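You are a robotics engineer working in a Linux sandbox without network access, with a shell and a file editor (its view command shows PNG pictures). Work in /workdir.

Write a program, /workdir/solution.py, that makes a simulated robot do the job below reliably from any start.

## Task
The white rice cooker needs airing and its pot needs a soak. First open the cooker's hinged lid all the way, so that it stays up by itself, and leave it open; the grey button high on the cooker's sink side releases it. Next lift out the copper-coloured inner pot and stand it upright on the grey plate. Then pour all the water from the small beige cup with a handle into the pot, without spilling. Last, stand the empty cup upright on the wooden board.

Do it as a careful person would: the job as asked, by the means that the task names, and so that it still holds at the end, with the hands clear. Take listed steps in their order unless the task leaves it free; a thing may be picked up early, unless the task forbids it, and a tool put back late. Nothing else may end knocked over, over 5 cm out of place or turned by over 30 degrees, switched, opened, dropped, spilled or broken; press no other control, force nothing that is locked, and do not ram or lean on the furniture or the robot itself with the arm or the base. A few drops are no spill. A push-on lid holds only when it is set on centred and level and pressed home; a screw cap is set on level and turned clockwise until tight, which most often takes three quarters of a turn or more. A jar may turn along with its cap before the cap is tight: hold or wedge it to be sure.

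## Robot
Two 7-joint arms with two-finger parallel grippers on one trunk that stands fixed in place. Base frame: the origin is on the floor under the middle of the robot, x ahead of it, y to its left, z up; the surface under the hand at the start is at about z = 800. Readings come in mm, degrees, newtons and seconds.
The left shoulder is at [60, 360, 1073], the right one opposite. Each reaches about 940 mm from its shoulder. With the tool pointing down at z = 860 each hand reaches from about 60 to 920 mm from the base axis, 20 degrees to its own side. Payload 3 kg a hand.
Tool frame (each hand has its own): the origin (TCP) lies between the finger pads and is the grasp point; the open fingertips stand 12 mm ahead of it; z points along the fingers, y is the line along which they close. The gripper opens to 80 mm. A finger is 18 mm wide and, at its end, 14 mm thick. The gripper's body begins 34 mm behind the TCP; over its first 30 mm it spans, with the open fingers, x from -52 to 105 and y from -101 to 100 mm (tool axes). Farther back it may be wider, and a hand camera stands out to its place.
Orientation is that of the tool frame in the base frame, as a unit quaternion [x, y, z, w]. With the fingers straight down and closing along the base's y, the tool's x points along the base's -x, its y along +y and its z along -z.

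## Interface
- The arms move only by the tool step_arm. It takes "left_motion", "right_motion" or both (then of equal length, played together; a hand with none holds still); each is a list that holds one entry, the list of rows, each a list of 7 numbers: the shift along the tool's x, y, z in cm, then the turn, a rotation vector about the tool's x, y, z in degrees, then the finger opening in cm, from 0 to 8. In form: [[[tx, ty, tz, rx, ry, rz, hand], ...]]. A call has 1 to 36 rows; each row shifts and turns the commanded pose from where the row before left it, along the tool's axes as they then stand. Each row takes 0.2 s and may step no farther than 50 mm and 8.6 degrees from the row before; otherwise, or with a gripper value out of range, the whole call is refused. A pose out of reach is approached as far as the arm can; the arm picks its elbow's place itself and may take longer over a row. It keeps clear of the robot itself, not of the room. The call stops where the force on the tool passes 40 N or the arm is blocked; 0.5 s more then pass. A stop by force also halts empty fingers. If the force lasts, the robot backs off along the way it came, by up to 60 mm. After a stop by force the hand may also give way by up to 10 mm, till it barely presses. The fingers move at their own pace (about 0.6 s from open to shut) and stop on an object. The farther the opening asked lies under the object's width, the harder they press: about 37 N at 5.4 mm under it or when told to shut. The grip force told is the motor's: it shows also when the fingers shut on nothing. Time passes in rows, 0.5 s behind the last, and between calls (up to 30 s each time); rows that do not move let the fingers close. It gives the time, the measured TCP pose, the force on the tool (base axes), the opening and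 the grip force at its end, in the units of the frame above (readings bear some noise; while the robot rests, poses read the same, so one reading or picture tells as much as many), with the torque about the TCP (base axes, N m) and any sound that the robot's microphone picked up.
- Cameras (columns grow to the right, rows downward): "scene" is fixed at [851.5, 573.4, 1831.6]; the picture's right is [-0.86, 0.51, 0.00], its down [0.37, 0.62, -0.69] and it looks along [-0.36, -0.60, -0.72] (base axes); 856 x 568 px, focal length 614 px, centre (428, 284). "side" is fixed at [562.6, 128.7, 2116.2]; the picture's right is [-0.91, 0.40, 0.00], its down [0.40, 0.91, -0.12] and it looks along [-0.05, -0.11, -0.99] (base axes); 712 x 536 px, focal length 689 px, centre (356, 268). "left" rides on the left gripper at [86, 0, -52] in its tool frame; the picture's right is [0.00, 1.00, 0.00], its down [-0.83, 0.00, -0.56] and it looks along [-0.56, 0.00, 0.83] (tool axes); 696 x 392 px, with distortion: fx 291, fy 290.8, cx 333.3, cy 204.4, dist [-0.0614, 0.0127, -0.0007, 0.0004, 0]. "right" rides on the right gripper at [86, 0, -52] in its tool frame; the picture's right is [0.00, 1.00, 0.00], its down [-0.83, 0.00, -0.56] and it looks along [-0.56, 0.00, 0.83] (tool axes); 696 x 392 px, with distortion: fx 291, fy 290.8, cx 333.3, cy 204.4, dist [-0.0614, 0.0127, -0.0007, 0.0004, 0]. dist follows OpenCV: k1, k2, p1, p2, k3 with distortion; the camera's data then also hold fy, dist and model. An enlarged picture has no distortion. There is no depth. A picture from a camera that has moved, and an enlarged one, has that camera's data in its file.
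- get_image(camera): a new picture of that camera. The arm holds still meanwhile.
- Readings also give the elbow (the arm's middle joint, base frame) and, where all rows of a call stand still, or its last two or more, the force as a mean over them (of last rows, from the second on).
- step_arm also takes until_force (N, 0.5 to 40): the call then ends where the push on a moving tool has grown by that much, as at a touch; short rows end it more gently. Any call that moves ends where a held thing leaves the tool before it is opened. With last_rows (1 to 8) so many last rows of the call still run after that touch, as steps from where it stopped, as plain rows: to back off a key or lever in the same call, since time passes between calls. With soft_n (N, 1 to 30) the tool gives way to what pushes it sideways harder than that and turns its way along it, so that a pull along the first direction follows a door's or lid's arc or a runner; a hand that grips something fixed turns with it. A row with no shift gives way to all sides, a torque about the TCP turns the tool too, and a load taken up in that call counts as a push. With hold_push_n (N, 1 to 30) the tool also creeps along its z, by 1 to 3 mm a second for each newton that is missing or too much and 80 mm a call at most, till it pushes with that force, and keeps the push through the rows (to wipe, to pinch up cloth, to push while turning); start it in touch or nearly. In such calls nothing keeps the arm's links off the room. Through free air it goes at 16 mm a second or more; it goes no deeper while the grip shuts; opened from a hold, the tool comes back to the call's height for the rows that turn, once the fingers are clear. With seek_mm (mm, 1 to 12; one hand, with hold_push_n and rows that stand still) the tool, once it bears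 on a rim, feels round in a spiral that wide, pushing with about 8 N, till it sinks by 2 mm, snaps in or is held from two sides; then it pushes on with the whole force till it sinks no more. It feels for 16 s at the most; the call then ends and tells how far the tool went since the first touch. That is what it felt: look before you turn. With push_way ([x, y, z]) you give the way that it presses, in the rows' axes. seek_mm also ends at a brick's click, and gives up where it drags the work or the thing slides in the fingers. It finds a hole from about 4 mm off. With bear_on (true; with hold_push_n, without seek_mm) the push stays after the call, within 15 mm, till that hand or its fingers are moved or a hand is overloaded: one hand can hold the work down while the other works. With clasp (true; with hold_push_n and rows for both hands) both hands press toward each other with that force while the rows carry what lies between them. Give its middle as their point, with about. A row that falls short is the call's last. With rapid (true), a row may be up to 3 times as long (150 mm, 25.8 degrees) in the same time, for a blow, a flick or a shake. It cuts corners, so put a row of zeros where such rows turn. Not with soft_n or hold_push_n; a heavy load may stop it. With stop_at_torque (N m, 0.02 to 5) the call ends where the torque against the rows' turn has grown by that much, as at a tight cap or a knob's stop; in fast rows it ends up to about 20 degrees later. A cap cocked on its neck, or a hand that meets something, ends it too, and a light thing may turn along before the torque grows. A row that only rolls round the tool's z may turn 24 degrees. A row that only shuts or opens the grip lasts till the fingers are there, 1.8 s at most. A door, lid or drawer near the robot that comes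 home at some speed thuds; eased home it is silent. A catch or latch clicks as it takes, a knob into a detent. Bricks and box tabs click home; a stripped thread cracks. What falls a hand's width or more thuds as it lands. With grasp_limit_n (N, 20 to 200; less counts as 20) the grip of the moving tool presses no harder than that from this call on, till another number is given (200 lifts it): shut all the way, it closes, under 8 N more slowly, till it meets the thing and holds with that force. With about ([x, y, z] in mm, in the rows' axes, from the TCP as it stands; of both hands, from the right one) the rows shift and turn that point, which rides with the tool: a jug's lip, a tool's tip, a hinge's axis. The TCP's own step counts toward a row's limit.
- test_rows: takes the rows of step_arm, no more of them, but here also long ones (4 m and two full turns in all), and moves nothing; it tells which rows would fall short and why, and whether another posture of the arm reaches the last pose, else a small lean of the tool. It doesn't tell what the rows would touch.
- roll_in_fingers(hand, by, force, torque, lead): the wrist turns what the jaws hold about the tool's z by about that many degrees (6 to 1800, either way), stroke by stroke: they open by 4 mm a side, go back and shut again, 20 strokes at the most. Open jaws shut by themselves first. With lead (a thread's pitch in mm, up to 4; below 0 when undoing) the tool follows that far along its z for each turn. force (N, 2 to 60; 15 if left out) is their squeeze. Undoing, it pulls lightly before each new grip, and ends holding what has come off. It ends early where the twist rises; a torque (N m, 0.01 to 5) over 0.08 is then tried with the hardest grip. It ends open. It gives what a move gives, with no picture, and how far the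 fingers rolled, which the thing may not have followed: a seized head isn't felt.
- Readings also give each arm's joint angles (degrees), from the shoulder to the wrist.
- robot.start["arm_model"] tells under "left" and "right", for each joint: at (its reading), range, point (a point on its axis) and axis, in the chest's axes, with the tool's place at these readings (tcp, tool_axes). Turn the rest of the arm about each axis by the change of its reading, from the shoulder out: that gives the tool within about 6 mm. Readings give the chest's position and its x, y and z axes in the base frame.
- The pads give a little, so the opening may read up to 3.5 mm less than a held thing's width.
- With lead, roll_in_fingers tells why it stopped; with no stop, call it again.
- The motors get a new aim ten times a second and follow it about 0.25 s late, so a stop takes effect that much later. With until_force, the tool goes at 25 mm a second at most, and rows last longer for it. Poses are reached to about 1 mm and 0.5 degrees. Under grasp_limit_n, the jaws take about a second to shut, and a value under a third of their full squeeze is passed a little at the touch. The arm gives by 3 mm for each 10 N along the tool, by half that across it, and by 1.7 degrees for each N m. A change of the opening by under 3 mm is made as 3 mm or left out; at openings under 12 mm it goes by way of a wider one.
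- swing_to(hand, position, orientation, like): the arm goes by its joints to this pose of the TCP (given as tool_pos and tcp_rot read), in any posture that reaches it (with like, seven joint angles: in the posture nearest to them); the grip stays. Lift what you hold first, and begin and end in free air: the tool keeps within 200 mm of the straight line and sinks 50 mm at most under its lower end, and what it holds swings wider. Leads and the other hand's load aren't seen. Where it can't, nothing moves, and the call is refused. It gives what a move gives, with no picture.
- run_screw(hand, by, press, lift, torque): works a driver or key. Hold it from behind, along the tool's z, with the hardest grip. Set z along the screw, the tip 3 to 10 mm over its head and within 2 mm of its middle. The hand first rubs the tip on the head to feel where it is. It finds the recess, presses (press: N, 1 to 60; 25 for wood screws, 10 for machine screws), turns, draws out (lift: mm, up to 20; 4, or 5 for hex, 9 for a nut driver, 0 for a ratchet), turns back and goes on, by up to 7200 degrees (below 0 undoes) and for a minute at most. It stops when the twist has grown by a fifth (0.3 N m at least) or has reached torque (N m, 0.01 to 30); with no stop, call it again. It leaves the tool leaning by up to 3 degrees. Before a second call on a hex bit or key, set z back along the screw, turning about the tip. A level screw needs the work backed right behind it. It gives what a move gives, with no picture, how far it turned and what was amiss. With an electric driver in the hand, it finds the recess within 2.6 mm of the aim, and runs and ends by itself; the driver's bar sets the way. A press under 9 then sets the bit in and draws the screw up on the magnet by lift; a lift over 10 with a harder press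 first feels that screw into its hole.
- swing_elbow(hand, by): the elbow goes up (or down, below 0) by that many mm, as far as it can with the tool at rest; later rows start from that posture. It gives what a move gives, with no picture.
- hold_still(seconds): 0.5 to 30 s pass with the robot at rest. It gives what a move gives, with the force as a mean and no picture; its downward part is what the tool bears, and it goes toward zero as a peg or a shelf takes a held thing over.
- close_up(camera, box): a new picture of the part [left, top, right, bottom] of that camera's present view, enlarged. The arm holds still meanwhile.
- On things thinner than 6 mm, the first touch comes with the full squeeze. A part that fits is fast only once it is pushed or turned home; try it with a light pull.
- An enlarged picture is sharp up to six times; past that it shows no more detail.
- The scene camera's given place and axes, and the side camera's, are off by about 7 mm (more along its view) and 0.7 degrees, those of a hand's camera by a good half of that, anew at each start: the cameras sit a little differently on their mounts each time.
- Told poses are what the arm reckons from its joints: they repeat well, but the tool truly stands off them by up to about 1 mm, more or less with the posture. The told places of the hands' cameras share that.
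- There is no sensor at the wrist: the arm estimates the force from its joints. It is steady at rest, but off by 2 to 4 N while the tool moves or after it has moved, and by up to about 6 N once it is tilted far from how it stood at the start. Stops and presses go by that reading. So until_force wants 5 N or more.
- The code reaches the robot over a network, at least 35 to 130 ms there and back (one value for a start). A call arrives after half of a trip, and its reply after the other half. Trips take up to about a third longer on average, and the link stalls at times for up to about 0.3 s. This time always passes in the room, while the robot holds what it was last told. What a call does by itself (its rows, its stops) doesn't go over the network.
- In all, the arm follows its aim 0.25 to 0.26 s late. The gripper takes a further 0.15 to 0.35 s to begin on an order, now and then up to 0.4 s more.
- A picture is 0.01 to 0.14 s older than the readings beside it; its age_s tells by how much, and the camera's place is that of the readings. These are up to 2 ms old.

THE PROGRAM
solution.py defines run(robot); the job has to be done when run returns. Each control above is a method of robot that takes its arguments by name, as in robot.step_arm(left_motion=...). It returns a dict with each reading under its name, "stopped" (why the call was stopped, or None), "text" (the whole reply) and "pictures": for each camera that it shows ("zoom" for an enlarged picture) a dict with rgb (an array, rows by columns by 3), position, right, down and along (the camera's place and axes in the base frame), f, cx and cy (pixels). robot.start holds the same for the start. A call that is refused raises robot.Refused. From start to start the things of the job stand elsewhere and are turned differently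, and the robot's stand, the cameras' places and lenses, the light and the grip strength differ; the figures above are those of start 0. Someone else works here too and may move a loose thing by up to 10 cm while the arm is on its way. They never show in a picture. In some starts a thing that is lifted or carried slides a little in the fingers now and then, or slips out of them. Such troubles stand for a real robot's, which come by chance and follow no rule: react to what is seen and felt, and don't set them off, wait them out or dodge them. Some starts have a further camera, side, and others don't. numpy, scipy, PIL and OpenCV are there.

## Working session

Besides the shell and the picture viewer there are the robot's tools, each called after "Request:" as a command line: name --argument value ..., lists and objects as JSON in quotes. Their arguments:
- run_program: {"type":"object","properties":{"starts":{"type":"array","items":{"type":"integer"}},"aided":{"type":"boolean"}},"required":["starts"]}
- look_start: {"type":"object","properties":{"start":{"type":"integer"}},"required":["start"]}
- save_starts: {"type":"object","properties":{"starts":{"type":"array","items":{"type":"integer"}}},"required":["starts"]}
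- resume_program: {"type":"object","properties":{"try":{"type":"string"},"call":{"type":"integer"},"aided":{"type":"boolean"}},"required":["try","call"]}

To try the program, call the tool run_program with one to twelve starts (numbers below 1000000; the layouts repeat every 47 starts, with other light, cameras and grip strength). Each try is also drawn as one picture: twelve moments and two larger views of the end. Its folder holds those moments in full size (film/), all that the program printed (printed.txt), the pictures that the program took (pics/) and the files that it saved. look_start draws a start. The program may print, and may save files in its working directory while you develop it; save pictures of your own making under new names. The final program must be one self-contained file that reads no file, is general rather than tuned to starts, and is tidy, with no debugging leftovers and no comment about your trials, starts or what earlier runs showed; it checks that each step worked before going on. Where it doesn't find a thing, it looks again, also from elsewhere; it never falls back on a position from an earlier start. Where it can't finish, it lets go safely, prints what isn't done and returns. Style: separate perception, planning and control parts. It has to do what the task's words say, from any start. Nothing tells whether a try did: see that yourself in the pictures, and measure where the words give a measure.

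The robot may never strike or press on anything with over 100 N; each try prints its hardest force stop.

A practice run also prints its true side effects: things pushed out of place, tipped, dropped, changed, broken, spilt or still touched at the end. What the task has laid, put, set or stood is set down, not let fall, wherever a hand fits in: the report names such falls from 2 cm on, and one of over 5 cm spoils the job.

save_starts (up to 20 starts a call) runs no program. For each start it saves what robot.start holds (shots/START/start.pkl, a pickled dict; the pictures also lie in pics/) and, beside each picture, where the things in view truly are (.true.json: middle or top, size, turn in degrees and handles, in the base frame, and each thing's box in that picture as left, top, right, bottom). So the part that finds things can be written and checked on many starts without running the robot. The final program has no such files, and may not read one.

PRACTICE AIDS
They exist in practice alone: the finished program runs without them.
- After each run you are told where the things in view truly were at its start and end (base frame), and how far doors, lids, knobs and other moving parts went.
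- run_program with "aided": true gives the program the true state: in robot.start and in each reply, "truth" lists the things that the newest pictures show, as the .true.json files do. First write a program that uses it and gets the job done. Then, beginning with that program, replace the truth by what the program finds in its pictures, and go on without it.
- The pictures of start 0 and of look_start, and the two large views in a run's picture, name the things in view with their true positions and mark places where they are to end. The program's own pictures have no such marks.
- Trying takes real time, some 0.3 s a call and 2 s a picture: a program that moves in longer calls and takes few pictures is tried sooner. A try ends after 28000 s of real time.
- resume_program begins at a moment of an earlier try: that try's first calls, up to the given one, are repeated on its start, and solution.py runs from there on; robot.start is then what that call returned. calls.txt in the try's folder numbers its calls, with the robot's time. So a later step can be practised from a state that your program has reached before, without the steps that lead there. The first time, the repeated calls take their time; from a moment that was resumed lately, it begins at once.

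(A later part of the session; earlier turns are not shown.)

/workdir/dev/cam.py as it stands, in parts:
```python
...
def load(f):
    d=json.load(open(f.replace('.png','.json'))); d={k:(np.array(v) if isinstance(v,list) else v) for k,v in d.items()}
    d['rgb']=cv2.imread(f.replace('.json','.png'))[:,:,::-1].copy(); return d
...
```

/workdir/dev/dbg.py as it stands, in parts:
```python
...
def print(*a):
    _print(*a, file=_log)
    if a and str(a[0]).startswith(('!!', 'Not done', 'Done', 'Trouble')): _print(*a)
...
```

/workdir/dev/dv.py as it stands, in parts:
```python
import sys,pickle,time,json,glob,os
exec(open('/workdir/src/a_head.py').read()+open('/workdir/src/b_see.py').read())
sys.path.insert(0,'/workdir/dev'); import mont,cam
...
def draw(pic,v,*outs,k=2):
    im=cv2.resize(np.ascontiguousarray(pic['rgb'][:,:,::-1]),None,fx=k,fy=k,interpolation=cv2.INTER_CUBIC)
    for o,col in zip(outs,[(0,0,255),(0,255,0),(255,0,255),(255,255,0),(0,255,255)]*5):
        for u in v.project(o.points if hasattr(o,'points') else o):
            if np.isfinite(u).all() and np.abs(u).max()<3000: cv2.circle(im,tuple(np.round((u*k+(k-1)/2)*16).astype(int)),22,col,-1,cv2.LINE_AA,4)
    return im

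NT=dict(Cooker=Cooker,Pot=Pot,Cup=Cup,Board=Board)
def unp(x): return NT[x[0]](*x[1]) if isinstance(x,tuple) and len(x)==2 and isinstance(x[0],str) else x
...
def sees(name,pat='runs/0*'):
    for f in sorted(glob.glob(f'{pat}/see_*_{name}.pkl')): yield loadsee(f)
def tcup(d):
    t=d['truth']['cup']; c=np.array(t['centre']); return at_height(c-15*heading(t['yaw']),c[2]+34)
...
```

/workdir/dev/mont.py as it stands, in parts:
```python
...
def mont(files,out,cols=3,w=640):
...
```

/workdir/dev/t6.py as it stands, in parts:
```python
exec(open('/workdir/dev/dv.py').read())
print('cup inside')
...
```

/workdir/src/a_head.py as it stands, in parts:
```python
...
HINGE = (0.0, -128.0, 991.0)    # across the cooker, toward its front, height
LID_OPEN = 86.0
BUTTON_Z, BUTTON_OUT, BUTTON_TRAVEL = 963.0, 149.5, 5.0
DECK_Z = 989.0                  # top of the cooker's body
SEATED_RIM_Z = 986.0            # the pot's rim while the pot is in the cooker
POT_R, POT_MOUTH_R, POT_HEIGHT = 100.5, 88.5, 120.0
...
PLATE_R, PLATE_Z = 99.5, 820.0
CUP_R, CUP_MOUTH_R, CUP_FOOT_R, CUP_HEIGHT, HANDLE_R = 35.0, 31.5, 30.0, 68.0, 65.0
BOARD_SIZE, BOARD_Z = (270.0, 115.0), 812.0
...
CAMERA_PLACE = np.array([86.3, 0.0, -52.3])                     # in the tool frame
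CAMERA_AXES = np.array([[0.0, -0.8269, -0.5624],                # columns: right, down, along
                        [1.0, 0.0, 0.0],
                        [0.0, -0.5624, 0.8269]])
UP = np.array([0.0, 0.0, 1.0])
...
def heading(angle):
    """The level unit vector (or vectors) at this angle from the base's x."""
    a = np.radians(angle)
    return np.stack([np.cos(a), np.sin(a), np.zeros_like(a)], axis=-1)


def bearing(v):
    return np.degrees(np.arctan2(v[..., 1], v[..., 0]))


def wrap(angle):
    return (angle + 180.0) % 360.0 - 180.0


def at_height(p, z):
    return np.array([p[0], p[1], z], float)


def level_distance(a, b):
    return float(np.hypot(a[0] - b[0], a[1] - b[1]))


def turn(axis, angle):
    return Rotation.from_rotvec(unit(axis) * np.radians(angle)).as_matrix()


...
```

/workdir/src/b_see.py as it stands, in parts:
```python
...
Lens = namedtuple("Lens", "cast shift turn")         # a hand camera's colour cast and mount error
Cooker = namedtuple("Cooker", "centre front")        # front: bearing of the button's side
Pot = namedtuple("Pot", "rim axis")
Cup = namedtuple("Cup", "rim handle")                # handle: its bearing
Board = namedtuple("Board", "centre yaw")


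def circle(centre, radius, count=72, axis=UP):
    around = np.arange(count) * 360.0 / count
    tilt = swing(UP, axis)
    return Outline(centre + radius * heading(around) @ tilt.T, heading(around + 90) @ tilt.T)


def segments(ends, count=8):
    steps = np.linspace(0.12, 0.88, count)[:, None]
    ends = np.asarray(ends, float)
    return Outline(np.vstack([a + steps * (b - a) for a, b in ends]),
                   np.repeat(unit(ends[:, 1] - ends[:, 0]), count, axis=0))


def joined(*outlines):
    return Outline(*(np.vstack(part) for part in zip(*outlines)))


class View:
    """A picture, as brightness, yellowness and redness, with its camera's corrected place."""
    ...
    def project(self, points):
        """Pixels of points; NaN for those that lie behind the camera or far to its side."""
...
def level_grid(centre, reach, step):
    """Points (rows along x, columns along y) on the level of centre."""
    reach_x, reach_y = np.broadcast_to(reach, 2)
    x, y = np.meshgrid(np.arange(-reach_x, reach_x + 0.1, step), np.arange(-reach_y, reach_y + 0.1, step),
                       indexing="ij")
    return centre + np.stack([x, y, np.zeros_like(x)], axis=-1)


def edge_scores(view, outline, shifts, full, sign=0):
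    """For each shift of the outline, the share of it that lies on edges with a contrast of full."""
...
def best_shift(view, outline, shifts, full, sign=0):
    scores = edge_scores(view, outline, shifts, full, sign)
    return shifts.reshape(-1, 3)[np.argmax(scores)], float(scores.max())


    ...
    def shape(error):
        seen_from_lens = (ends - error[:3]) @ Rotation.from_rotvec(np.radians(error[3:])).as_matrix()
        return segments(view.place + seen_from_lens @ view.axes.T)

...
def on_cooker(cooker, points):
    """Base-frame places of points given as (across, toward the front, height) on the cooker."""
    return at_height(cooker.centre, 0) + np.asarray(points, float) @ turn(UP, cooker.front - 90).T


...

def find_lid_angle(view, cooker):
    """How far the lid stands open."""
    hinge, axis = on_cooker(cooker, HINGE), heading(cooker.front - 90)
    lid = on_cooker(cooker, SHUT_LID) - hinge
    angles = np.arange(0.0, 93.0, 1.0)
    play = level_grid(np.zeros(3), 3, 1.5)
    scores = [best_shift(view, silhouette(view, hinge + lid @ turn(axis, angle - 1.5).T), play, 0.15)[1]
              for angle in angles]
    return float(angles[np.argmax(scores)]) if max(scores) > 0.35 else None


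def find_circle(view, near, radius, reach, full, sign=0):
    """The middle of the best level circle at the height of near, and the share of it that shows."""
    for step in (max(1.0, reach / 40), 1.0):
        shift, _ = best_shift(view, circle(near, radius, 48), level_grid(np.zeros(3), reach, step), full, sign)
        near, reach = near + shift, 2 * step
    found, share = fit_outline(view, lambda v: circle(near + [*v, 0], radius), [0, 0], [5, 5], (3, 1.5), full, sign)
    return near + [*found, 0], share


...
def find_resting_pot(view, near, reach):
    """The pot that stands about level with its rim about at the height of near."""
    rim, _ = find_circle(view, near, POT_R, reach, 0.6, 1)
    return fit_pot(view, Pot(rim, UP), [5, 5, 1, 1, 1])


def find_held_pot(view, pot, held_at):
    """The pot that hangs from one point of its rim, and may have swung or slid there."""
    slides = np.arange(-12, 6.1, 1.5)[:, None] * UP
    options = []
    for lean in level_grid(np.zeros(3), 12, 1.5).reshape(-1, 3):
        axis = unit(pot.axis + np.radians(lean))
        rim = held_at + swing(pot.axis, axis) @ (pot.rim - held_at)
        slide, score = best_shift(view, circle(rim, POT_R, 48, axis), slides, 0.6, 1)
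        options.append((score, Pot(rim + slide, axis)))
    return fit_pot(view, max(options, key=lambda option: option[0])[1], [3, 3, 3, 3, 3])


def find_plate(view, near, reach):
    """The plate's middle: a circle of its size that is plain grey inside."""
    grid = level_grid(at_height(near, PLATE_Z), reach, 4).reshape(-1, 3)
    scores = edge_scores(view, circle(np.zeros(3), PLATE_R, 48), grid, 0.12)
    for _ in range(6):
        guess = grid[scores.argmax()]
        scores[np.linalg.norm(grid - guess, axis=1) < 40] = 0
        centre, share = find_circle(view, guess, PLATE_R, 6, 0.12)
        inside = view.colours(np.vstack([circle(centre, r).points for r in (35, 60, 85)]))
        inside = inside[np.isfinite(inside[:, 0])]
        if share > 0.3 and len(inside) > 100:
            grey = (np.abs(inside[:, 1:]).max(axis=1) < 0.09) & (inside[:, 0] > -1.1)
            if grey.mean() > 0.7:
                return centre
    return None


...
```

```bash
cd /workdir && python3 - <<'E'
s=open('src/b_see.py').read()
a=s.index('def find_lid_angle'); b=s.index('def find_circle')
s=s[:a]+'''def find_lid_angle(view, cooker):
    """How far the lid stands open, by the dark ring on its white underside; None if that is not seen."""
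    hinge, play = on_cooker(cooker, HINGE), level_grid(np.zeros(3), 4, 1)
    options = []
    for angle in np.arange(40.0, 95.0):
        spin = turn(heading(cooker.front - 90), angle)
        ring = circle(hinge + spin @ (on_cooker(cooker, [0, 0, LID_FACE_Z]) - hinge), LID_RING_R, 72, -spin @ UP)
        options.append((best_shift(view, ring, play, 0.3, 1)[1], float(angle)))
    score, angle = max(options)
    DBG.append(score)
    return angle if score > 0.4 else None


'''+s[b:]
a=s.index('def find_held_pot')
s=s[:a]+'''def find_seated_pot(view, cooker, reach):
    """The pot in the cooker, seen from above: unlike the empty cooker it has a dark floor."""
    pot = find_resting_pot(view, at_height(cooker.centre, SEATED_RIM_Z), reach)
    if pot is None:
        return None
    floor = view.colours(level_grid(pot.rim - (POT_HEIGHT - 5) * UP, 45, 5))[..., 0]
    DBG.append(np.mean(floor > -0.8))
    return Pot(at_height(pot.rim, SEATED_RIM_Z), UP) if np.mean(floor > -0.8) < 0.15 else None


'''+s[a:]
a=s.index('def find_plate')
s=s[:a]+'''def grey(colours):
    return (np.abs(colours[..., 1:] + [0.02, 0.01]).max(axis=-1) < 0.07) & (np.abs(colours[..., 0] + 0.75) < 0.6)


def find_plate(view, near, reach):
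    """The plate's middle: a circle of its size that is grey inside, as far as the pot does not hide it."""
    grid = level_grid(at_height(near, PLATE_Z), reach, 4).reshape(-1, 3)
    inside = np.vstack([circle(np.zeros(3), radius, 16).points for radius in (45, 88)])
    scores = edge_scores(view, circle(np.zeros(3), PLATE_R, 48), grid, 0.12)
    best = np.argsort(-scores)[:600]
    scores = scores[best] * grey(view.colours(grid[best, None] + inside)).mean(axis=1)
    centre, share = find_circle(view, grid[best[scores.argmax()]], PLATE_R, 6, 0.12)
    colours = view.colours(centre + inside)
    plain = grey(colours).mean()
    hidden = (brown(colours) | (colours[:, 0] < -1.35)).mean()
    DBG.append((share, plain, hidden))
    return centre if share > 0.3 and plain > 0.4 and plain + hidden > 0.85 and share > 0.55 * plain else None


def find_plate_under(view, pot):
    """The middle of the plate that the pot stands on, from the part of its edge that shows."""
    centre, share = find_circle(view, at_height(pot.rim, PLATE_Z), PLATE_R, 60, 0.12)
    toward = bearing(view.place - centre)
    border = view.colours(centre + (PLATE_R - 4) * heading(toward + np.arange(-70, 71, 5.0)))
    DBG.append((share, np.mean(np.abs(border[:, 1:]).max(axis=1) < 0.12)))
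    return centre if share > 0.25 and np.mean(np.abs(border[:, 1:]).max(axis=1) < 0.12) > 0.6 else None


def beige(colours):
    """How much each colour is that of the cup, from 0 to 1."""
    brightness, yellow, red = np.moveaxis(np.nan_to_num(colours), -1, 0)
    return np.clip((yellow - 0.02) / 0.06, 0, 1) * (yellow < 0.3) * (np.abs(red - 0.04) < 0.1) * (brightness > -1.4)


def cup_outline(view, rim):
    """Both edges of the cup's rim, and its two sides as this view shows them."""
    toward = bearing(view.place - rim)
    height = view.place[2] - rim[2]
    sight = (CUP_R + height * (CUP_R - CUP_FOOT_R) / CUP_HEIGHT) / max(level_distance(view.place, rim), 1.0)
    parts = [circle(rim, CUP_R, 48), circle(rim, CUP_MOUTH_R, 24)]
    if sight < 0.8:
        sides = heading(toward + np.degrees(np.arccos(sight)) * np.array([1, -1]))
        parts.append(segments([[rim + CUP_R * side, rim + CUP_FOOT_R * side - CUP_HEIGHT * UP] for side in sides]))
    return joined(*parts)


def find_cup(view, near, reach):
    """The upright cup whose rim is about at the height of near: a beige ring, and where its handle points."""
    grid = level_grid(near, reach, 4).reshape(-1, 1, 3)
    ring = circle(np.zeros(3), CUP_R - 2.5, 24).points
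    outside = circle(np.zeros(3), CUP_R + 16, 24).points
    scores = (beige(view.colours(grid + ring)).mean(axis=1) - 0.5 * beige(view.colours(grid + outside)).mean(axis=1)
              + 0.7 * edge_scores(view, circle(np.zeros(3), CUP_R, 24), grid, 0.15))
    options = []
    for _ in range(4):
        guess = grid[scores.argmax(), 0]
        scores[np.linalg.norm(grid[:, 0] - guess, axis=1) < 40] = -1
        for spread, step in ((24, 2.0), (3, 0.5)):
            shift, score = best_shift(view, cup_outline(view, guess), level_grid(np.zeros(3), spread, step), 0.2)
            guess = guess + shift
        options.append((score, beige(view.colours(guess + ring)).mean(), guess))
    score, colour, rim = max(options, key=lambda option: option[0] * option[1])
    DBG.append([(o[0], o[1]) for o in sorted(options, key=lambda option: -option[0] * option[1])[:2]])
    return Cup(rim, find_handle(view, rim)) if score > 0.4 and colour > 0.5 else None


def find_handle(view, rim):
    ways = np.arange(0, 360, 2.0)
    loop = np.array([[44, -7], [50, -8], [56, -12], [60, -18], [62, -26]])
    handles = rim + heading(ways)[:, None] * loop[:, :1] + UP * loop[:, 1:]
    beside = 11 * heading(ways + 90)[:, None]
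    stands_out = (2 * beige(view.colours(handles)) - beige(view.colours(handles + beside))
                  - beige(view.colours(handles - beside))).mean(axis=1)
    stands_out = sum(np.roll(stands_out, k) for k in range(-2, 3)) / 10
    DBG.append(stands_out.max())
    return float(ways[stands_out.argmax()]) if stands_out.max() > 0.25 else None


def holds_water(view, cup):
    """Whether a cup, seen from above, shows a pale surface where its shaded floor would be."""
    middle = view.colours(level_grid(cup.rim - 55 * UP, 9, 2))[..., 0]
    rim = view.colours(circle(cup.rim, CUP_R - 1.7).points)[:, 0]
    return bool(np.nanmedian(middle) > np.nanmedian(rim) - 0.35)


def brown(colours):
    colours = np.nan_to_num(colours)
    return (colours[..., 1] > 0.14) & (colours[..., 2] > 0.085) & (colours[..., 0] < -0.2)


def find_board(view, near, reach, hiders):
    """The board's middle: a brown rectangle of its size, as far as it shows past the balls in hiders."""
    step, border = 4.0, 16.0
    span = step * np.ceil((np.hypot(*BOARD_SIZE) / 2 + border) / step)
    grid = level_grid(at_height(near, BOARD_Z), np.add(reach, span), step)
    colours = view.colours(grid)
    seen = np.isfinite(colours[..., 0]) & (sight_gaps(view.place, grid, hiders) > 0)
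    wood, other = (np.float32(seen & part) for part in (brown(colours), ~brown(colours)))
    patch = level_grid(np.zeros(3), span, step)
    options = []
    for yaw in range(0, 180, 3):
        out = (np.abs(patch @ turn(UP, yaw))[..., :2] - np.array(BOARD_SIZE) / 2).max(axis=-1)
        inside, around = np.float32(out < 0), np.float32((out >= 0) & (out < border))
        match = cv2.matchTemplate(wood - 0.6 * other, inside - 2 * around, cv2.TM_CCORR) / inside.sum()
        places = grid[len(patch) // 2:, len(patch) // 2:][:match.shape[0], :match.shape[1]]
        match -= np.linalg.norm(places - at_height(near, BOARD_Z), axis=-1) / 4000
        row, column = np.unravel_index(match.argmax(), match.shape)
        window = np.s_[row:row + len(patch), column:column + len(patch)]
        options.append((match[row, column], places[row, column], (wood[window] * inside).sum() / inside.sum(),
                        (other[window] * inside).sum() / inside.sum(), (wood[window] * around).sum() / around.sum()))
    _, centre, on_it, missing, beside = max(options, key=lambda option: option[0])
    DBG.append((on_it, missing, beside))
    return centre if on_it > 0.3 and missing < 0.3 * on_it and beside < 0.15 else None

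'''
s=s.replace('Board = namedtuple("Board", "centre yaw")\n','DBG = []\n')
open('src/b_see.py','w').write(s)
s=open('src/a_head.py').read()
s=s.replace("LID_OPEN = 86.0\n","LID_OPEN, LID_FACE_Z, LID_RING_R = 86.0, 989.0, 101.5\n")
s=s.rstrip('\n')+'''


def sight_gaps(eye, points, balls):
    """How far the lines from eye to points pass by the nearest of the balls (x, y, z, radius)."""
    lines = points - eye
    gaps = np.full(lines.shape[:-1], np.inf)
    for *centre, radius in balls:
        along = np.clip((lines * (centre - eye)).sum(axis=-1) / (lines * lines).sum(axis=-1), 0, 1)
        gaps = np.minimum(gaps, np.linalg.norm(eye + along[..., None] * lines - centre, axis=-1) - radius)
    return gaps


'''
open('src/a_head.py','w').write(s)
s=open('dev/dv.py').read()
s=s.replace("Board=Board)","Board=lambda *a:a[0])")
open('dev/dv.py','w').write(s)
E
cat > dev/t7.py <<'E'
exec(open('/workdir/dev/dv.py').read())
def dbg():
    r=str(np.round(np.hstack([np.ravel(x) for x in DBG]),2).tolist()) if DBG else ''; DBG.clear(); return r
def area(d):
    cx=d['truth']['rice cooker lid']['pivot'][0]-20; return np.array([(170+cx-125)/2,0,800]),((cx-125-170)/2,680)
w=sys.argv[1]; pat=sys.argv[2] if len(sys.argv)>2 else 'runs/02*'
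if 'l' in w:
    for d in sees('find_lid_angle',pat): print(find_lid_angle(d['view'],d['args'][0]),dbg(),end=' ')
    print()
if 'c' in w:
    for d in sees('find_cup',pat):
        a=d['args']; 
        if np.ndim(a[1]): m,r=area(d); a=[m+68*UP,r]
        t=time.time(); c=find_cup(d['view'],*a); 
        print(d['f'][4:11],c and (c.rim-tcup(d))[:2].round(0),c and c.handle is not None and wrap(c.handle-d['truth']['cup']['yaw']),dbg(),end='\n' if np.ndim(a[1])==0 and a[1]==60 else '|')
if 's' in w:
    for d in sees('find_resting_pot',pat):
        a=d['args']
        if a[0][2]>980: print(d['f'][4:11],find_seated_pot(d['view'],Cooker(a[0],99),100) is not None,dbg(),end=' ')
        elif a[1]==40:
            c=find_plate_under(d['view'],d['result']); print(c is not None and (c-d['truth']['side plate']['centre'])[:2].round(0),(d['result'].rim-d['truth']['inner pot']['centre']).round(0),dbg())
if 'p' in w:
    for d in sees('find_plate',pat):
        a=d['args']
        if np.ndim(a[1]): a=area(d)
        c=find_plate(d['view'],*a); print(d['f'][4:11],c is not None and (c-d['truth']['side plate']['centre'])[:2].round(0),dbg(),end='|' if np.ndim(a[1]) else '\n')
if 'b' in w:
    for d in sees('find_plate',pat):
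        if not np.ndim(d['args'][1]): continue
        tb=np.array(d['truth']['wooden board']['centre'])
        t=time.time(); c=find_board(d['view'],*area(d),[]); print(d['f'][4:11],c is not None and (c-tb)[:2].round(0),dbg(),'%.1fs'%(time.time()-t),end='|')
        r='runs/'+d['f'].split('_')[0]+'_start'+d['f'].split('_')[1][1:]
        f=sorted(glob.glob(r+'/pics/*right.png'))
        if len(f)>=12:
            pic=json.load(open(f[-2][:-4]+'.json')); pic['rgb']=cv2.imread(f[-2])[:,:,::-1]
            v=View(pic,Lens(*d['lens']))
            cup=v.place+v.axes@(CAMERA_AXES.T@(np.array([10,0,20.])-CAMERA_PLACE))
            for off in ([0,0,0],[60,-50,0]):
                c=find_board(v,tb+off,120,[(*cup,50)]); print(c is not None and (c-tb)[:2].round(0),dbg(),end='|')
        print()
E
python3 dev/t7.py lcspb
```

```text
84.0 [0.75] 85.0 [0.84] 85.0 [0.75] 84.0 [0.68] 84.0 [0.71] 86.0 [0.78] 85.0 [0.85] 85.0 [0.69] 86.0 [0.8] 85.0 [0.83] 84.0 [0.68] 84.0 [0.73] 84.0 [0.74] 85.0 [0.82] 85.0 [0.69] 85.0 [0.73] 84.0 [0.74] 84.0 [0.71] 85.0 [0.7] 
s1_04_f [-2. -1.] 1.0 [0.9, 0.82, 0.46, 0.72, 0.54]|s1_15_f [-2.  2.] 1.0 [0.9, 1.0, 0.73, 0.64, 0.89]|s1_16_f [-1.  2.] 1.0 [0.71, 0.99, 0.71, 0.99, 0.75]|s1_20_f [0. 1.] 1.0 [0.93, 1.0, 0.5, 0.21, 0.92]
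s0_04_f [-2. -6.] -2.0 [0.72, 0.97, 0.44, 0.65, 0.65]|s0_15_f [-2. -2.] 0.0 [0.76, 1.0, 0.37, 0.41, 0.89]|s0_16_f [-2. -0.] 158.0 [0.68, 1.0, 0.68, 1.0, 0.3]|s0_20_f [-0.  0.] 0.0 [0.95, 1.0, 0.64, 0.25, 0.96]
s2_04_f [-4. -5.] 0.0 [0.91, 0.85, 0.5, 0.49, 0.85]|s2_15_f [-2. -2.] 0.0 [0.87, 1.0, 0.53, 0.29, 0.81]|s2_16_f [-1. -0.] -2.0 [0.75, 1.0, 0.75, 1.0, 0.5]|s2_20_f [-1.  2.] -1.0 [0.93, 1.0, 0.62, 0.54, 0.92]
s4_04_f [-3. -1.] 0.0 [0.96, 0.69, 0.47, 0.47, 0.59]|s5_04_f [-6. -1.] 1.0 [0.86, 0.9, 0.44, 0.46, 0.6]|s5_15_f [-4. -0.] 1.0 [0.93, 1.0, 0.39, 0.22, 0.72]|s5_16_f [-1.  0.] 1.0 [0.69, 1.0, 0.69, 1.0, 0.57]|s5_20_f [-1.  0.] 1.0 [0.91, 1.0, 0.48, 0.29, 0.91]
s6_04_f [ 2. -4.] -2.0 [0.89, 0.68, 0.56, 0.52, 0.9]|s6_15_f [ 2. -0.] 0.0 [0.88, 1.0, 0.47, 0.34, 0.93]|s6_16_f [-1. -2.] 0.0 [0.7, 0.89, 0.7, 0.89, 0.53]|s6_20_f [1. 0.] -3.0 [0.94, 1.0, 0.56, 0.35, 0.95]
s10_04_ [ 1. -4.] -2.0 [0.95, 0.93, 0.46, 0.52, 0.46]|s10_15_ [ 2. -2.] 0.0 [0.93, 1.0, 0.37, 0.24, 0.8]|s10_16_ [0. 0.] 0.0 [0.75, 0.98, 0.75, 0.98, 0.58]|s10_20_ [1. 2.] -1.0 [0.94, 1.0, 0.53, 0.24, 0.76]
s11_04_ [-1. -2.] 2.0 [0.8, 0.9, 0.6, 0.53, 0.59]|s11_15_ [-1. -0.] 0.0 [0.86, 1.0, 0.43, 0.54, 0.89]|s11_16_ [-1.  0.] 2.0 [0.74, 1.0, 0.74, 1.0, 0.69]|s11_20_ [-1.  2.] 0.0 [0.95, 1.0, 0.74, 0.75, 0.89]
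s12_04_ [ 1. -2.] 2.0 [0.88, 0.89, 0.44, 0.59, 0.54]|s12_15_ [-0. -0.] 0.0 [0.85, 1.0, 0.45, 0.54, 0.7]|s12_16_ [-0. -0.] -2.0 [0.62, 0.99, 0.62, 0.99, 0.65]|s12_20_ [-0.  1.] 2.0 [0.94, 1.0, 0.41, 0.28, 0.99]
s3_04_f [-1. -2.] -3.0 [0.94, 0.84, 0.5, 0.46, 0.63]|s3_15_f [0. 0.] 1.0 [0.93, 1.0, 0.56, 0.16, 0.9]|s3_16_f [0. 3.] 1.0 [0.77, 0.8, 0.77, 0.8, 0.68]|s3_20_f [ 1. -0.] 1.0 [0.94, 1.0, 0.58, 0.25, 0.78]
s4_04_f [-4. -1.] 0.0 [0.95, 0.72, 0.47, 0.48, 0.6]|s4_15_f [-2. -1.] 2.0 [0.92, 1.0, 0.48, 0.09, 0.74]|s4_16_f [-1. -0.] 2.0 [0.64, 1.0, 0.64, 1.0, 0.57]|s4_20_f [-1. -2.] -1.0 [0.94, 1.0, 0.53, 0.25, 0.9]
s7_04_f [-3. -4.] -2.0 [0.87, 0.7, 0.47, 0.55, 0.78]|s7_15_f [-1. -1.] 0.0 [0.92, 1.0, 0.74, 0.64, 0.91]|s7_16_f [-0.  0.] 0.0 [0.79, 0.96, 0.79, 0.96, 0.63]|s8_04_f [ 3. -1.] 0.0 [0.87, 0.9, 0.49, 0.53, 0.41]|s9_04_f [ 0. -2.] 3.0 [0.88, 0.89, 0.5, 0.48, 0.54]|s9_15_f [ 0. -1.] 1.0 [0.91, 1.0, 0.4, 0.25, 0.91]|s9_16_f [ 2. -1.] 1.0 [0.67, 1.0, 0.67, 1.0, 0.73]|s9_20_f [ 1. -1.] 1.0 [0.95, 0.97, 0.63, 0.25, 0.94]
s13_04_ [3. 1.] -1.0 [0.93, 0.98, 0.59, 0.41, 0.62]|s13_15_ [-1. -0.] -1.0 [0.83, 1.0, 0.36, 0.53, 0.71]|s13_16_ [-2.  1.] -1.0 [0.67, 0.87, 0.67, 0.87, 0.61]|s13_20_ [-3. -1.] 0.0 [0.96, 1.0, 0.46, 0.33, 0.96]
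s15_04_ [-3. -3.] 1.0 [0.86, 0.88, 0.62, 0.41, 0.52]|s15_15_ [ 0. -2.] 1.0 [0.81, 1.0, 0.68, 0.82, 0.69]|s15_16_ [-2.  0.] 1.0 [0.74, 1.0, 0.74, 1.0, 0.4]|s15_20_ [-2.  0.] 2.0 [0.9, 1.0, 0.51, 0.25, 0.68]
s16_04_ [-1. -1.] 3.0 [0.83, 0.89, 0.49, 0.54, 0.6]|s16_15_ [0. 1.] 1.0 [0.82, 1.0, 0.5, 0.21, 0.76]|s16_16_ [2. 1.] 1.0 [0.74, 1.0, 0.74, 1.0, 0.54]|s16_20_ [-0.  1.] -1.0 [0.96, 1.0, 0.51, 0.29, 0.71]
s18_04_ [-6. -2.] 2.0 [0.86, 0.76, 0.6, 0.45, 0.58]|s18_15_ [-3.  0.] 0.0 [0.89, 1.0, 0.5, 0.2, 0.87]|s18_16_ [0. 0.] 0.0 [0.69, 1.0, 0.69, 1.0, 0.3]|s18_20_ [2. 0.] 0.0 [0.95, 1.0, 0.49, 0.29, 0.71]
s19_04_ [-0.  2.] 2.0 [0.81, 0.85, 0.63, 0.42, 0.84]|s19_15_ [-2.  1.] 0.0 [0.85, 1.0, 0.51, 0.28, 0.83]|s19_16_ [-0. -1.] -2.0 [0.74, 1.0, 0.74, 1.0, 0.69]|s19_20_ [-2. -1.] 1.0 [0.95, 1.0, 0.57, 0.21, 0.85]
s1_08_f False [0.17] [-7. -9.] [-0.  3. 58.] [0.49, 0.72]
s0_08_f True [0.08] [ -7. -17.] [-2.  0. 59.] [0.39, 0.62]
s2_08_f True [0.07] [-3. -4.] [-1. -2. 58.] [0.58, 1.0]
s5_08_f True [0.04] False [ 1.  1. 59.] [0.39, 0.55]
s6_08_f True [0.04] False [ 1.  5. 58.] [0.41, 0.59]
s10_08_ True [0.06] False [ 3. -1. 57.] [0.49, 0.45]
s11_08_ False [0.16] False [-2.  6. 60.] [0.29, 0.59]
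s12_08_ True [0.1] False [-1.  1. 57.] [0.48, 0.59]
s3_08_f True [0.04] [1. 0.] [ 0.  1. 58.] [0.45, 1.0]
s4_08_f True [0.13] [-6. -0.] [-4.  3. 58.] [0.59, 1.0]
s7_08_f True [0.06] [-2.  1.] [-1.  3. 58.] [0.55, 0.97]
s8_08_f True [0.1] s9_08_f True [0.04] [-0. -2.] [ 2.  2. 59.] [0.57, 1.0]
s13_08_ True [0.13] [-8. -7.] [ 3.  3. 59.] [0.32, 0.66]
s15_08_ True [0.06] False [ 4.  3. 60.] [0.35, 0.52]
s16_08_ True [0.07] [-0.  6.] [-1.  7. 59.] [0.52, 0.97]
s18_08_ True [0.13] [  2. -12.] [-6.  4. 59.] [0.36, 0.69]
s19_08_ True [0.07] False [-1.  8. 59.] [0.51, 0.34]
s1_11_f [-3. -0.] [0.97, 1.0, 0.0]|s1_13_f False [0.3, 0.69, 0.31]
s0_11_f [-2. -7.] [0.92, 1.0, 0.0]|s0_13_f False [0.29, 0.66, 0.31]
s2_11_f [-4. -8.] [0.85, 1.0, 0.0]|s2_13_f [-4. -5.] [0.51, 0.62, 0.38]
s5_11_f [-7.  2.] [0.87, 1.0, 0.0]|s5_13_f False [0.3, 0.72, 0.25]
s6_11_f [-3. -1.] [0.81, 1.0, 0.0]|s6_13_f False [0.27, 0.69, 0.28]
s10_11_ [ 1. -7.] [0.92, 1.0, 0.0]|s10_13_ [  1. -13.] [0.41, 0.62, 0.34]
s11_11_ [-5. -2.] [0.79, 1.0, 0.0]|s11_13_ False [0.31, 0.66, 0.31]
s12_11_ [ 1. -1.] [0.94, 1.0, 0.0]|s12_13_ False [0.34, 0.69, 0.28]
s3_11_f [-3.  1.] [0.93, 1.0, 0.0]|s3_13_f [-0. -0.] [0.75, 0.62, 0.34]
s4_11_f [-7.  1.] [0.86, 1.0, 0.0]|s4_13_f [-5. -1.] [0.48, 0.69, 0.28]
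s7_11_f [-8. -1.] [0.67, 1.0, 0.0]|s7_13_f [-2. -0.] [0.64, 0.62, 0.34]
s9_11_f [ 0. -1.] [0.89, 1.0, 0.0]|s9_13_f [ 1. -1.] [0.59, 0.62, 0.34]
s13_11_ [5. 2.] [0.88, 1.0, 0.0]|s13_13_ [-1.  1.] [0.66, 0.69, 0.31]
s15_11_ [-2. -8.] [0.9, 1.0, 0.0]|s15_13_ [-1.  1.] [0.61, 0.59, 0.41]
s16_11_ [-2.  3.] [0.87, 1.0, 0.0]|s16_13_ False [0.32, 0.69, 0.28]
s18_11_ [-7.  1.] [0.9, 1.0, 0.0]|s18_13_ [-5.  1.] [0.65, 0.62, 0.38]
s19_11_ [1. 6.] [0.83, 1.0, 0.0]|s19_13_ False [0.27, 0.69, 0.28]
s1_11_f [1. 4.] [0.9300000071525574, 0.07000000029802322, 0.0] 0.2s|False [0.25, 0.009999999776482582, 0.0]|False [0.25, 0.019999999552965164, 0.0]|
s0_11_f [-3. -5.] [0.9399999976158142, 0.05999999865889549, 0.0] 0.3s|False [0.2800000011920929, 0.03999999910593033, 0.0]|False [0.2800000011920929, 0.03999999910593033, 0.0]|
s2_11_f [-7. -5.] [0.949999988079071, 0.05000000074505806, 0.0] 0.3s|[0. 0.] [0.3700000047683716, 0.019999999552965164, 0.0]|[ 12. -30.] [0.36000001430511475, 0.03999999910593033, 0.0]|
s5_11_f [-9.  1.] [0.9200000166893005, 0.07999999821186066, 0.0] 0.3s|[0. 0.] [0.6899999976158142, 0.05000000074505806, 0.0]|[-4. -2.] [0.6899999976158142, 0.03999999910593033, 0.0]|
s6_11_f [-2. -1.] [0.9399999976158142, 0.05999999865889549, 0.009999999776482582] 0.3s|[0. 0.] [0.7200000286102295, 0.029999999329447746, 0.0]|[ 0. -2.] [0.7200000286102295, 0.019999999552965164, 0.0]|
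s10_11_ [ 2. -5.] [0.9700000286102295, 0.029999999329447746, 0.009999999776482582] 0.5s|[0. 0.] [0.5099999904632568, 0.029999999329447746, 0.0]|[0. 2.] [0.5, 0.03999999910593033, 0.0]|
s11_11_ [-4.  0.] [0.9700000286102295, 0.029999999329447746, 0.009999999776482582] 0.6s|[12.  0.] [0.49000000953674316, 0.03999999910593033, 0.009999999776482582]|[12. -2.] [0.5, 0.03999999910593033, 0.009999999776482582]|
s12_11_ [ 2. -1.] [0.9300000071525574, 0.07000000029802322, 0.0] 0.2s|[0. 0.] [0.7400000095367432, 0.03999999910593033, 0.0]|[ 0. -2.] [0.7400000095367432, 0.03999999910593033, 0.0]|
s3_11_f [-1.  3.] [0.9300000071525574, 0.07000000029802322, 0.0] 0.2s|[0. 4.] [0.46000000834465027, 0.05000000074505806, 0.0]|[4. 2.] [0.46000000834465027, 0.05000000074505806, 0.0]|
s4_11_f [-6.  2.] [0.9300000071525574, 0.07000000029802322, 0.0] 0.2s|[0. 0.] [0.699999988079071, 0.03999999910593033, 0.0]|[ 0. -2.] [0.699999988079071, 0.029999999329447746, 0.0]|
s7_11_f [-5.  1.] [0.949999988079071, 0.05000000074505806, 0.009999999776482582] 0.2s|
s9_11_f [-1. -1.] [0.949999988079071, 0.05000000074505806, 0.0] 0.2s|[0. 0.] [0.6299999952316284, 0.05000000074505806, 0.0]|[ 4. -2.] [0.6299999952316284, 0.029999999329447746, 0.0]|
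s13_11_ [-2.  0.] [0.9599999785423279, 0.03999999910593033, 0.0] 0.3s|[-4.  0.] [0.6200000047683716, 0.03999999910593033, 0.0]|[-4. -2.] [0.6200000047683716, 0.029999999329447746, 0.0]|
s15_11_ [-5. -3.] [0.949999988079071, 0.05000000074505806, 0.0] 0.2s|[-4.  0.] [0.7400000095367432, 0.019999999552965164, 0.0]|[-4.  2.] [0.7400000095367432, 0.019999999552965164, 0.0]|
s16_11_ [-1. -1.] [0.949999988079071, 0.05000000074505806, 0.0] 0.2s|[0. 4.] [0.4699999988079071, 0.029999999329447746, 0.0]|[0. 2.] [0.4699999988079071, 0.019999999552965164, 0.0]|
s18_11_ [-7.  0.] [0.9399999976158142, 0.05999999865889549, 0.0] 0.3s|[4. 0.] [0.6899999976158142, 0.029999999329447746, 0.0]|[4. 2.] [0.6899999976158142, 0.029999999329447746, 0.0]|
s19_11_ [-6.  5.] [0.9200000166893005, 0.07999999821186066, 0.0] 0.3s|False [0.25999999046325684, 0.009999999776482582, 0.0]|False [0.25999999046325684, 0.009999999776482582, 0.0]|
```

```bash
cd /workdir && cat > dev/t8.py <<'E'
exec(open('/workdir/dev/dv.py').read())
ims=[]
def show(d):
    c=at_height(d['truth']['side plate']['centre'],820)
    im=draw(d['picture'],d['view'],circle(c,PLATE_R,24),k=2); u=d['view'].project(c)*2
    ims.append(cv2.getRectSubPix(im,(340,340),tuple(map(float,u))))
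for s in (0,5,6,10,19):
    for d in sees('find_plate',f'runs/02?_start{s}'):
        if not np.ndim(d['args'][1]): show(d)
for s in (0,5,6,10,19):
    for d in sees('find_resting_pot',f'runs/02?_start{s}'):
        if d['args'][1]==40: show(d)
mont.mont(ims,'out/a.png',5,340)
E
python3 dev/t8.py
```

```text
(no output)
```

View /workdir/out/a.png

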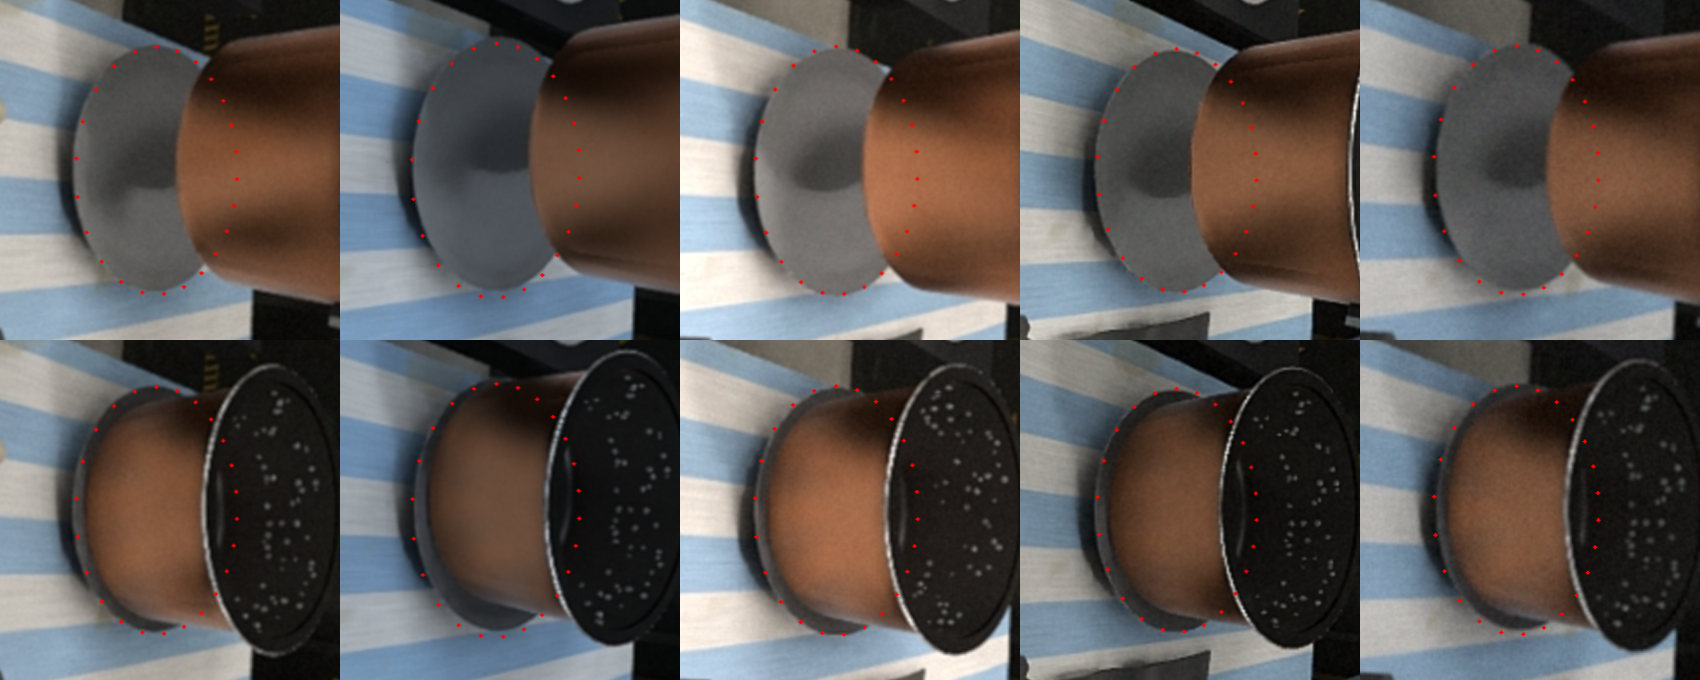

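```bash
cd /workdir && ls && wc -l src/* dev/* && cat mk.sh && cat src/a_head.py
```

```text
dev
mk.sh
out
pics
runs
shots
solution.py
src
start0
  120 src/a_head.py
  430 src/b_see.py
  323 src/c_plan.py
  386 src/d_ctl.py
   15 dev/cam.py
   88 dev/dbg.py
   32 dev/dv.py
   49 dev/e1.py
   12 dev/e2.py
   18 dev/fing0.py
   12 dev/hist.py
  114 dev/lib.py
   12 dev/mont.py
   10 dev/summ.py
   22 dev/t1.py
   15 dev/t2.py
   11 dev/t3.py
   11 dev/t4.py
   18 dev/t5.py
   19 dev/t6.py
   40 dev/t7.py
   13 dev/t8.py
   19 dev/t_cal.py
   31 dev/t_cal2.py
 1820 total
#!/bin/bash
cd /workdir; cat src/a_head.py src/b_see.py src/c_plan.py src/d_ctl.py > solution.py
[ "$1" = dbg ] && cat dev/dbg.py >> solution.py
python3 -c "import ast;ast.parse(open('/workdir/solution.py').read())"
"""Open the rice cooker, stand its pot on the plate, pour the cup into it, stand the cup on the board.

Lengths are in mm and angles in degrees, in the base frame unless said otherwise.
"""
from collections import namedtuple

import cv2
import numpy as np
from scipy.optimize import least_squares
from scipy.spatial.transform import Rotation, Slerp

# ======================================================================================
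# Sizes of the things and of the hand
# ======================================================================================
COUNTER_Z = 800.0
LID_HALF = (119.0, 142.0)       # half the lid's width and half its length
HINGE = (0.0, -128.0, 991.0)    # across the cooker, toward its front, height
LID_OPEN, LID_FACE_Z, LID_RING_R = 86.0, 989.0, 101.5
BUTTON_Z, BUTTON_OUT, BUTTON_TRAVEL = 963.0, 149.5, 5.0
DECK_Z = 989.0                  # top of the cooker's body
SEATED_RIM_Z = 986.0            # the pot's rim while the pot is in the cooker
POT_R, POT_MOUTH_R, POT_HEIGHT = 100.5, 88.5, 120.0
STANDING_RIM_Z = 930.0          # the pot's rim while the pot is on the plate
PLATE_R, PLATE_Z = 99.5, 820.0
CUP_R, CUP_MOUTH_R, CUP_FOOT_R, CUP_HEIGHT, HANDLE_R = 35.0, 31.5, 30.0, 68.0, 65.0
BOARD_SIZE, BOARD_Z = (270.0, 115.0), 812.0

FINGERTIP = 12.0
CAMERA_PLACE = np.array([86.3, 0.0, -52.3])                     # in the tool frame
CAMERA_AXES = np.array([[0.0, -0.8269, -0.5624],                # columns: right, down, along
                        [1.0, 0.0, 0.0],
                        [0.0, -0.5624, 0.8269]])

UP = np.array([0.0, 0.0, 1.0])


class Trouble(Exception):
    """A step did not work."""


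class Slipped(Trouble):
    """What a hand held has left it."""


# ======================================================================================
# Geometry
# ======================================================================================
Pose = namedtuple("Pose", "p R")


def unit(v):
    v = np.asarray(v, float)
    return v / np.linalg.norm(v, axis=-1, keepdims=True)


def heading(angle):
    """The level unit vector (or vectors) at this angle from the base's x."""
    a = np.radians(angle)
    return np.stack([np.cos(a), np.sin(a), np.zeros_like(a)], axis=-1)


def bearing(v):
    return np.degrees(np.arctan2(v[..., 1], v[..., 0]))


def wrap(angle):
    return (angle + 180.0) % 360.0 - 180.0


def at_height(p, z):
    return np.array([p[0], p[1], z], float)


def level_distance(a, b):
    return float(np.hypot(a[0] - b[0], a[1] - b[1]))


def turn(axis, angle):
    return Rotation.from_rotvec(unit(axis) * np.radians(angle)).as_matrix()


def angle_between(a, b):
    return float(np.degrees(np.arctan2(np.linalg.norm(np.cross(a, b)), np.dot(a, b))))


def swing(a, b):
    """The smallest rotation that takes direction a to direction b."""
    angle = angle_between(a, b)
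    return turn(np.cross(a, b), angle) if angle > 1e-4 else np.eye(3)


def frame(z, x_towards):
    z = unit(z)
    x = unit(x_towards - z * np.dot(x_towards, z))
    return np.column_stack([x, np.cross(z, x), z])


def shifted(pose, by):
    return Pose(pose.p + by, pose.R)


def turned(pose, pivot, rotation):
    return Pose(pivot + rotation @ (pose.p - pivot), rotation @ pose.R)


def pose_gap(a, b):
    """Distance and angle between two poses."""
    return np.linalg.norm(a.p - b.p), np.degrees(Rotation.from_matrix(a.R.T @ b.R).magnitude())


def sight_gaps(eye, points, balls):
    """How far the lines from eye to points pass by the nearest of the balls (x, y, z, radius)."""
    lines = points - eye
    gaps = np.full(lines.shape[:-1], np.inf)
    for *centre, radius in balls:
        along = np.clip((lines * (centre - eye)).sum(axis=-1) / (lines * lines).sum(axis=-1), 0, 1)
        gaps = np.minimum(gaps, np.linalg.norm(eye + along[..., None] * lines - centre, axis=-1) - radius)
    return gaps
```

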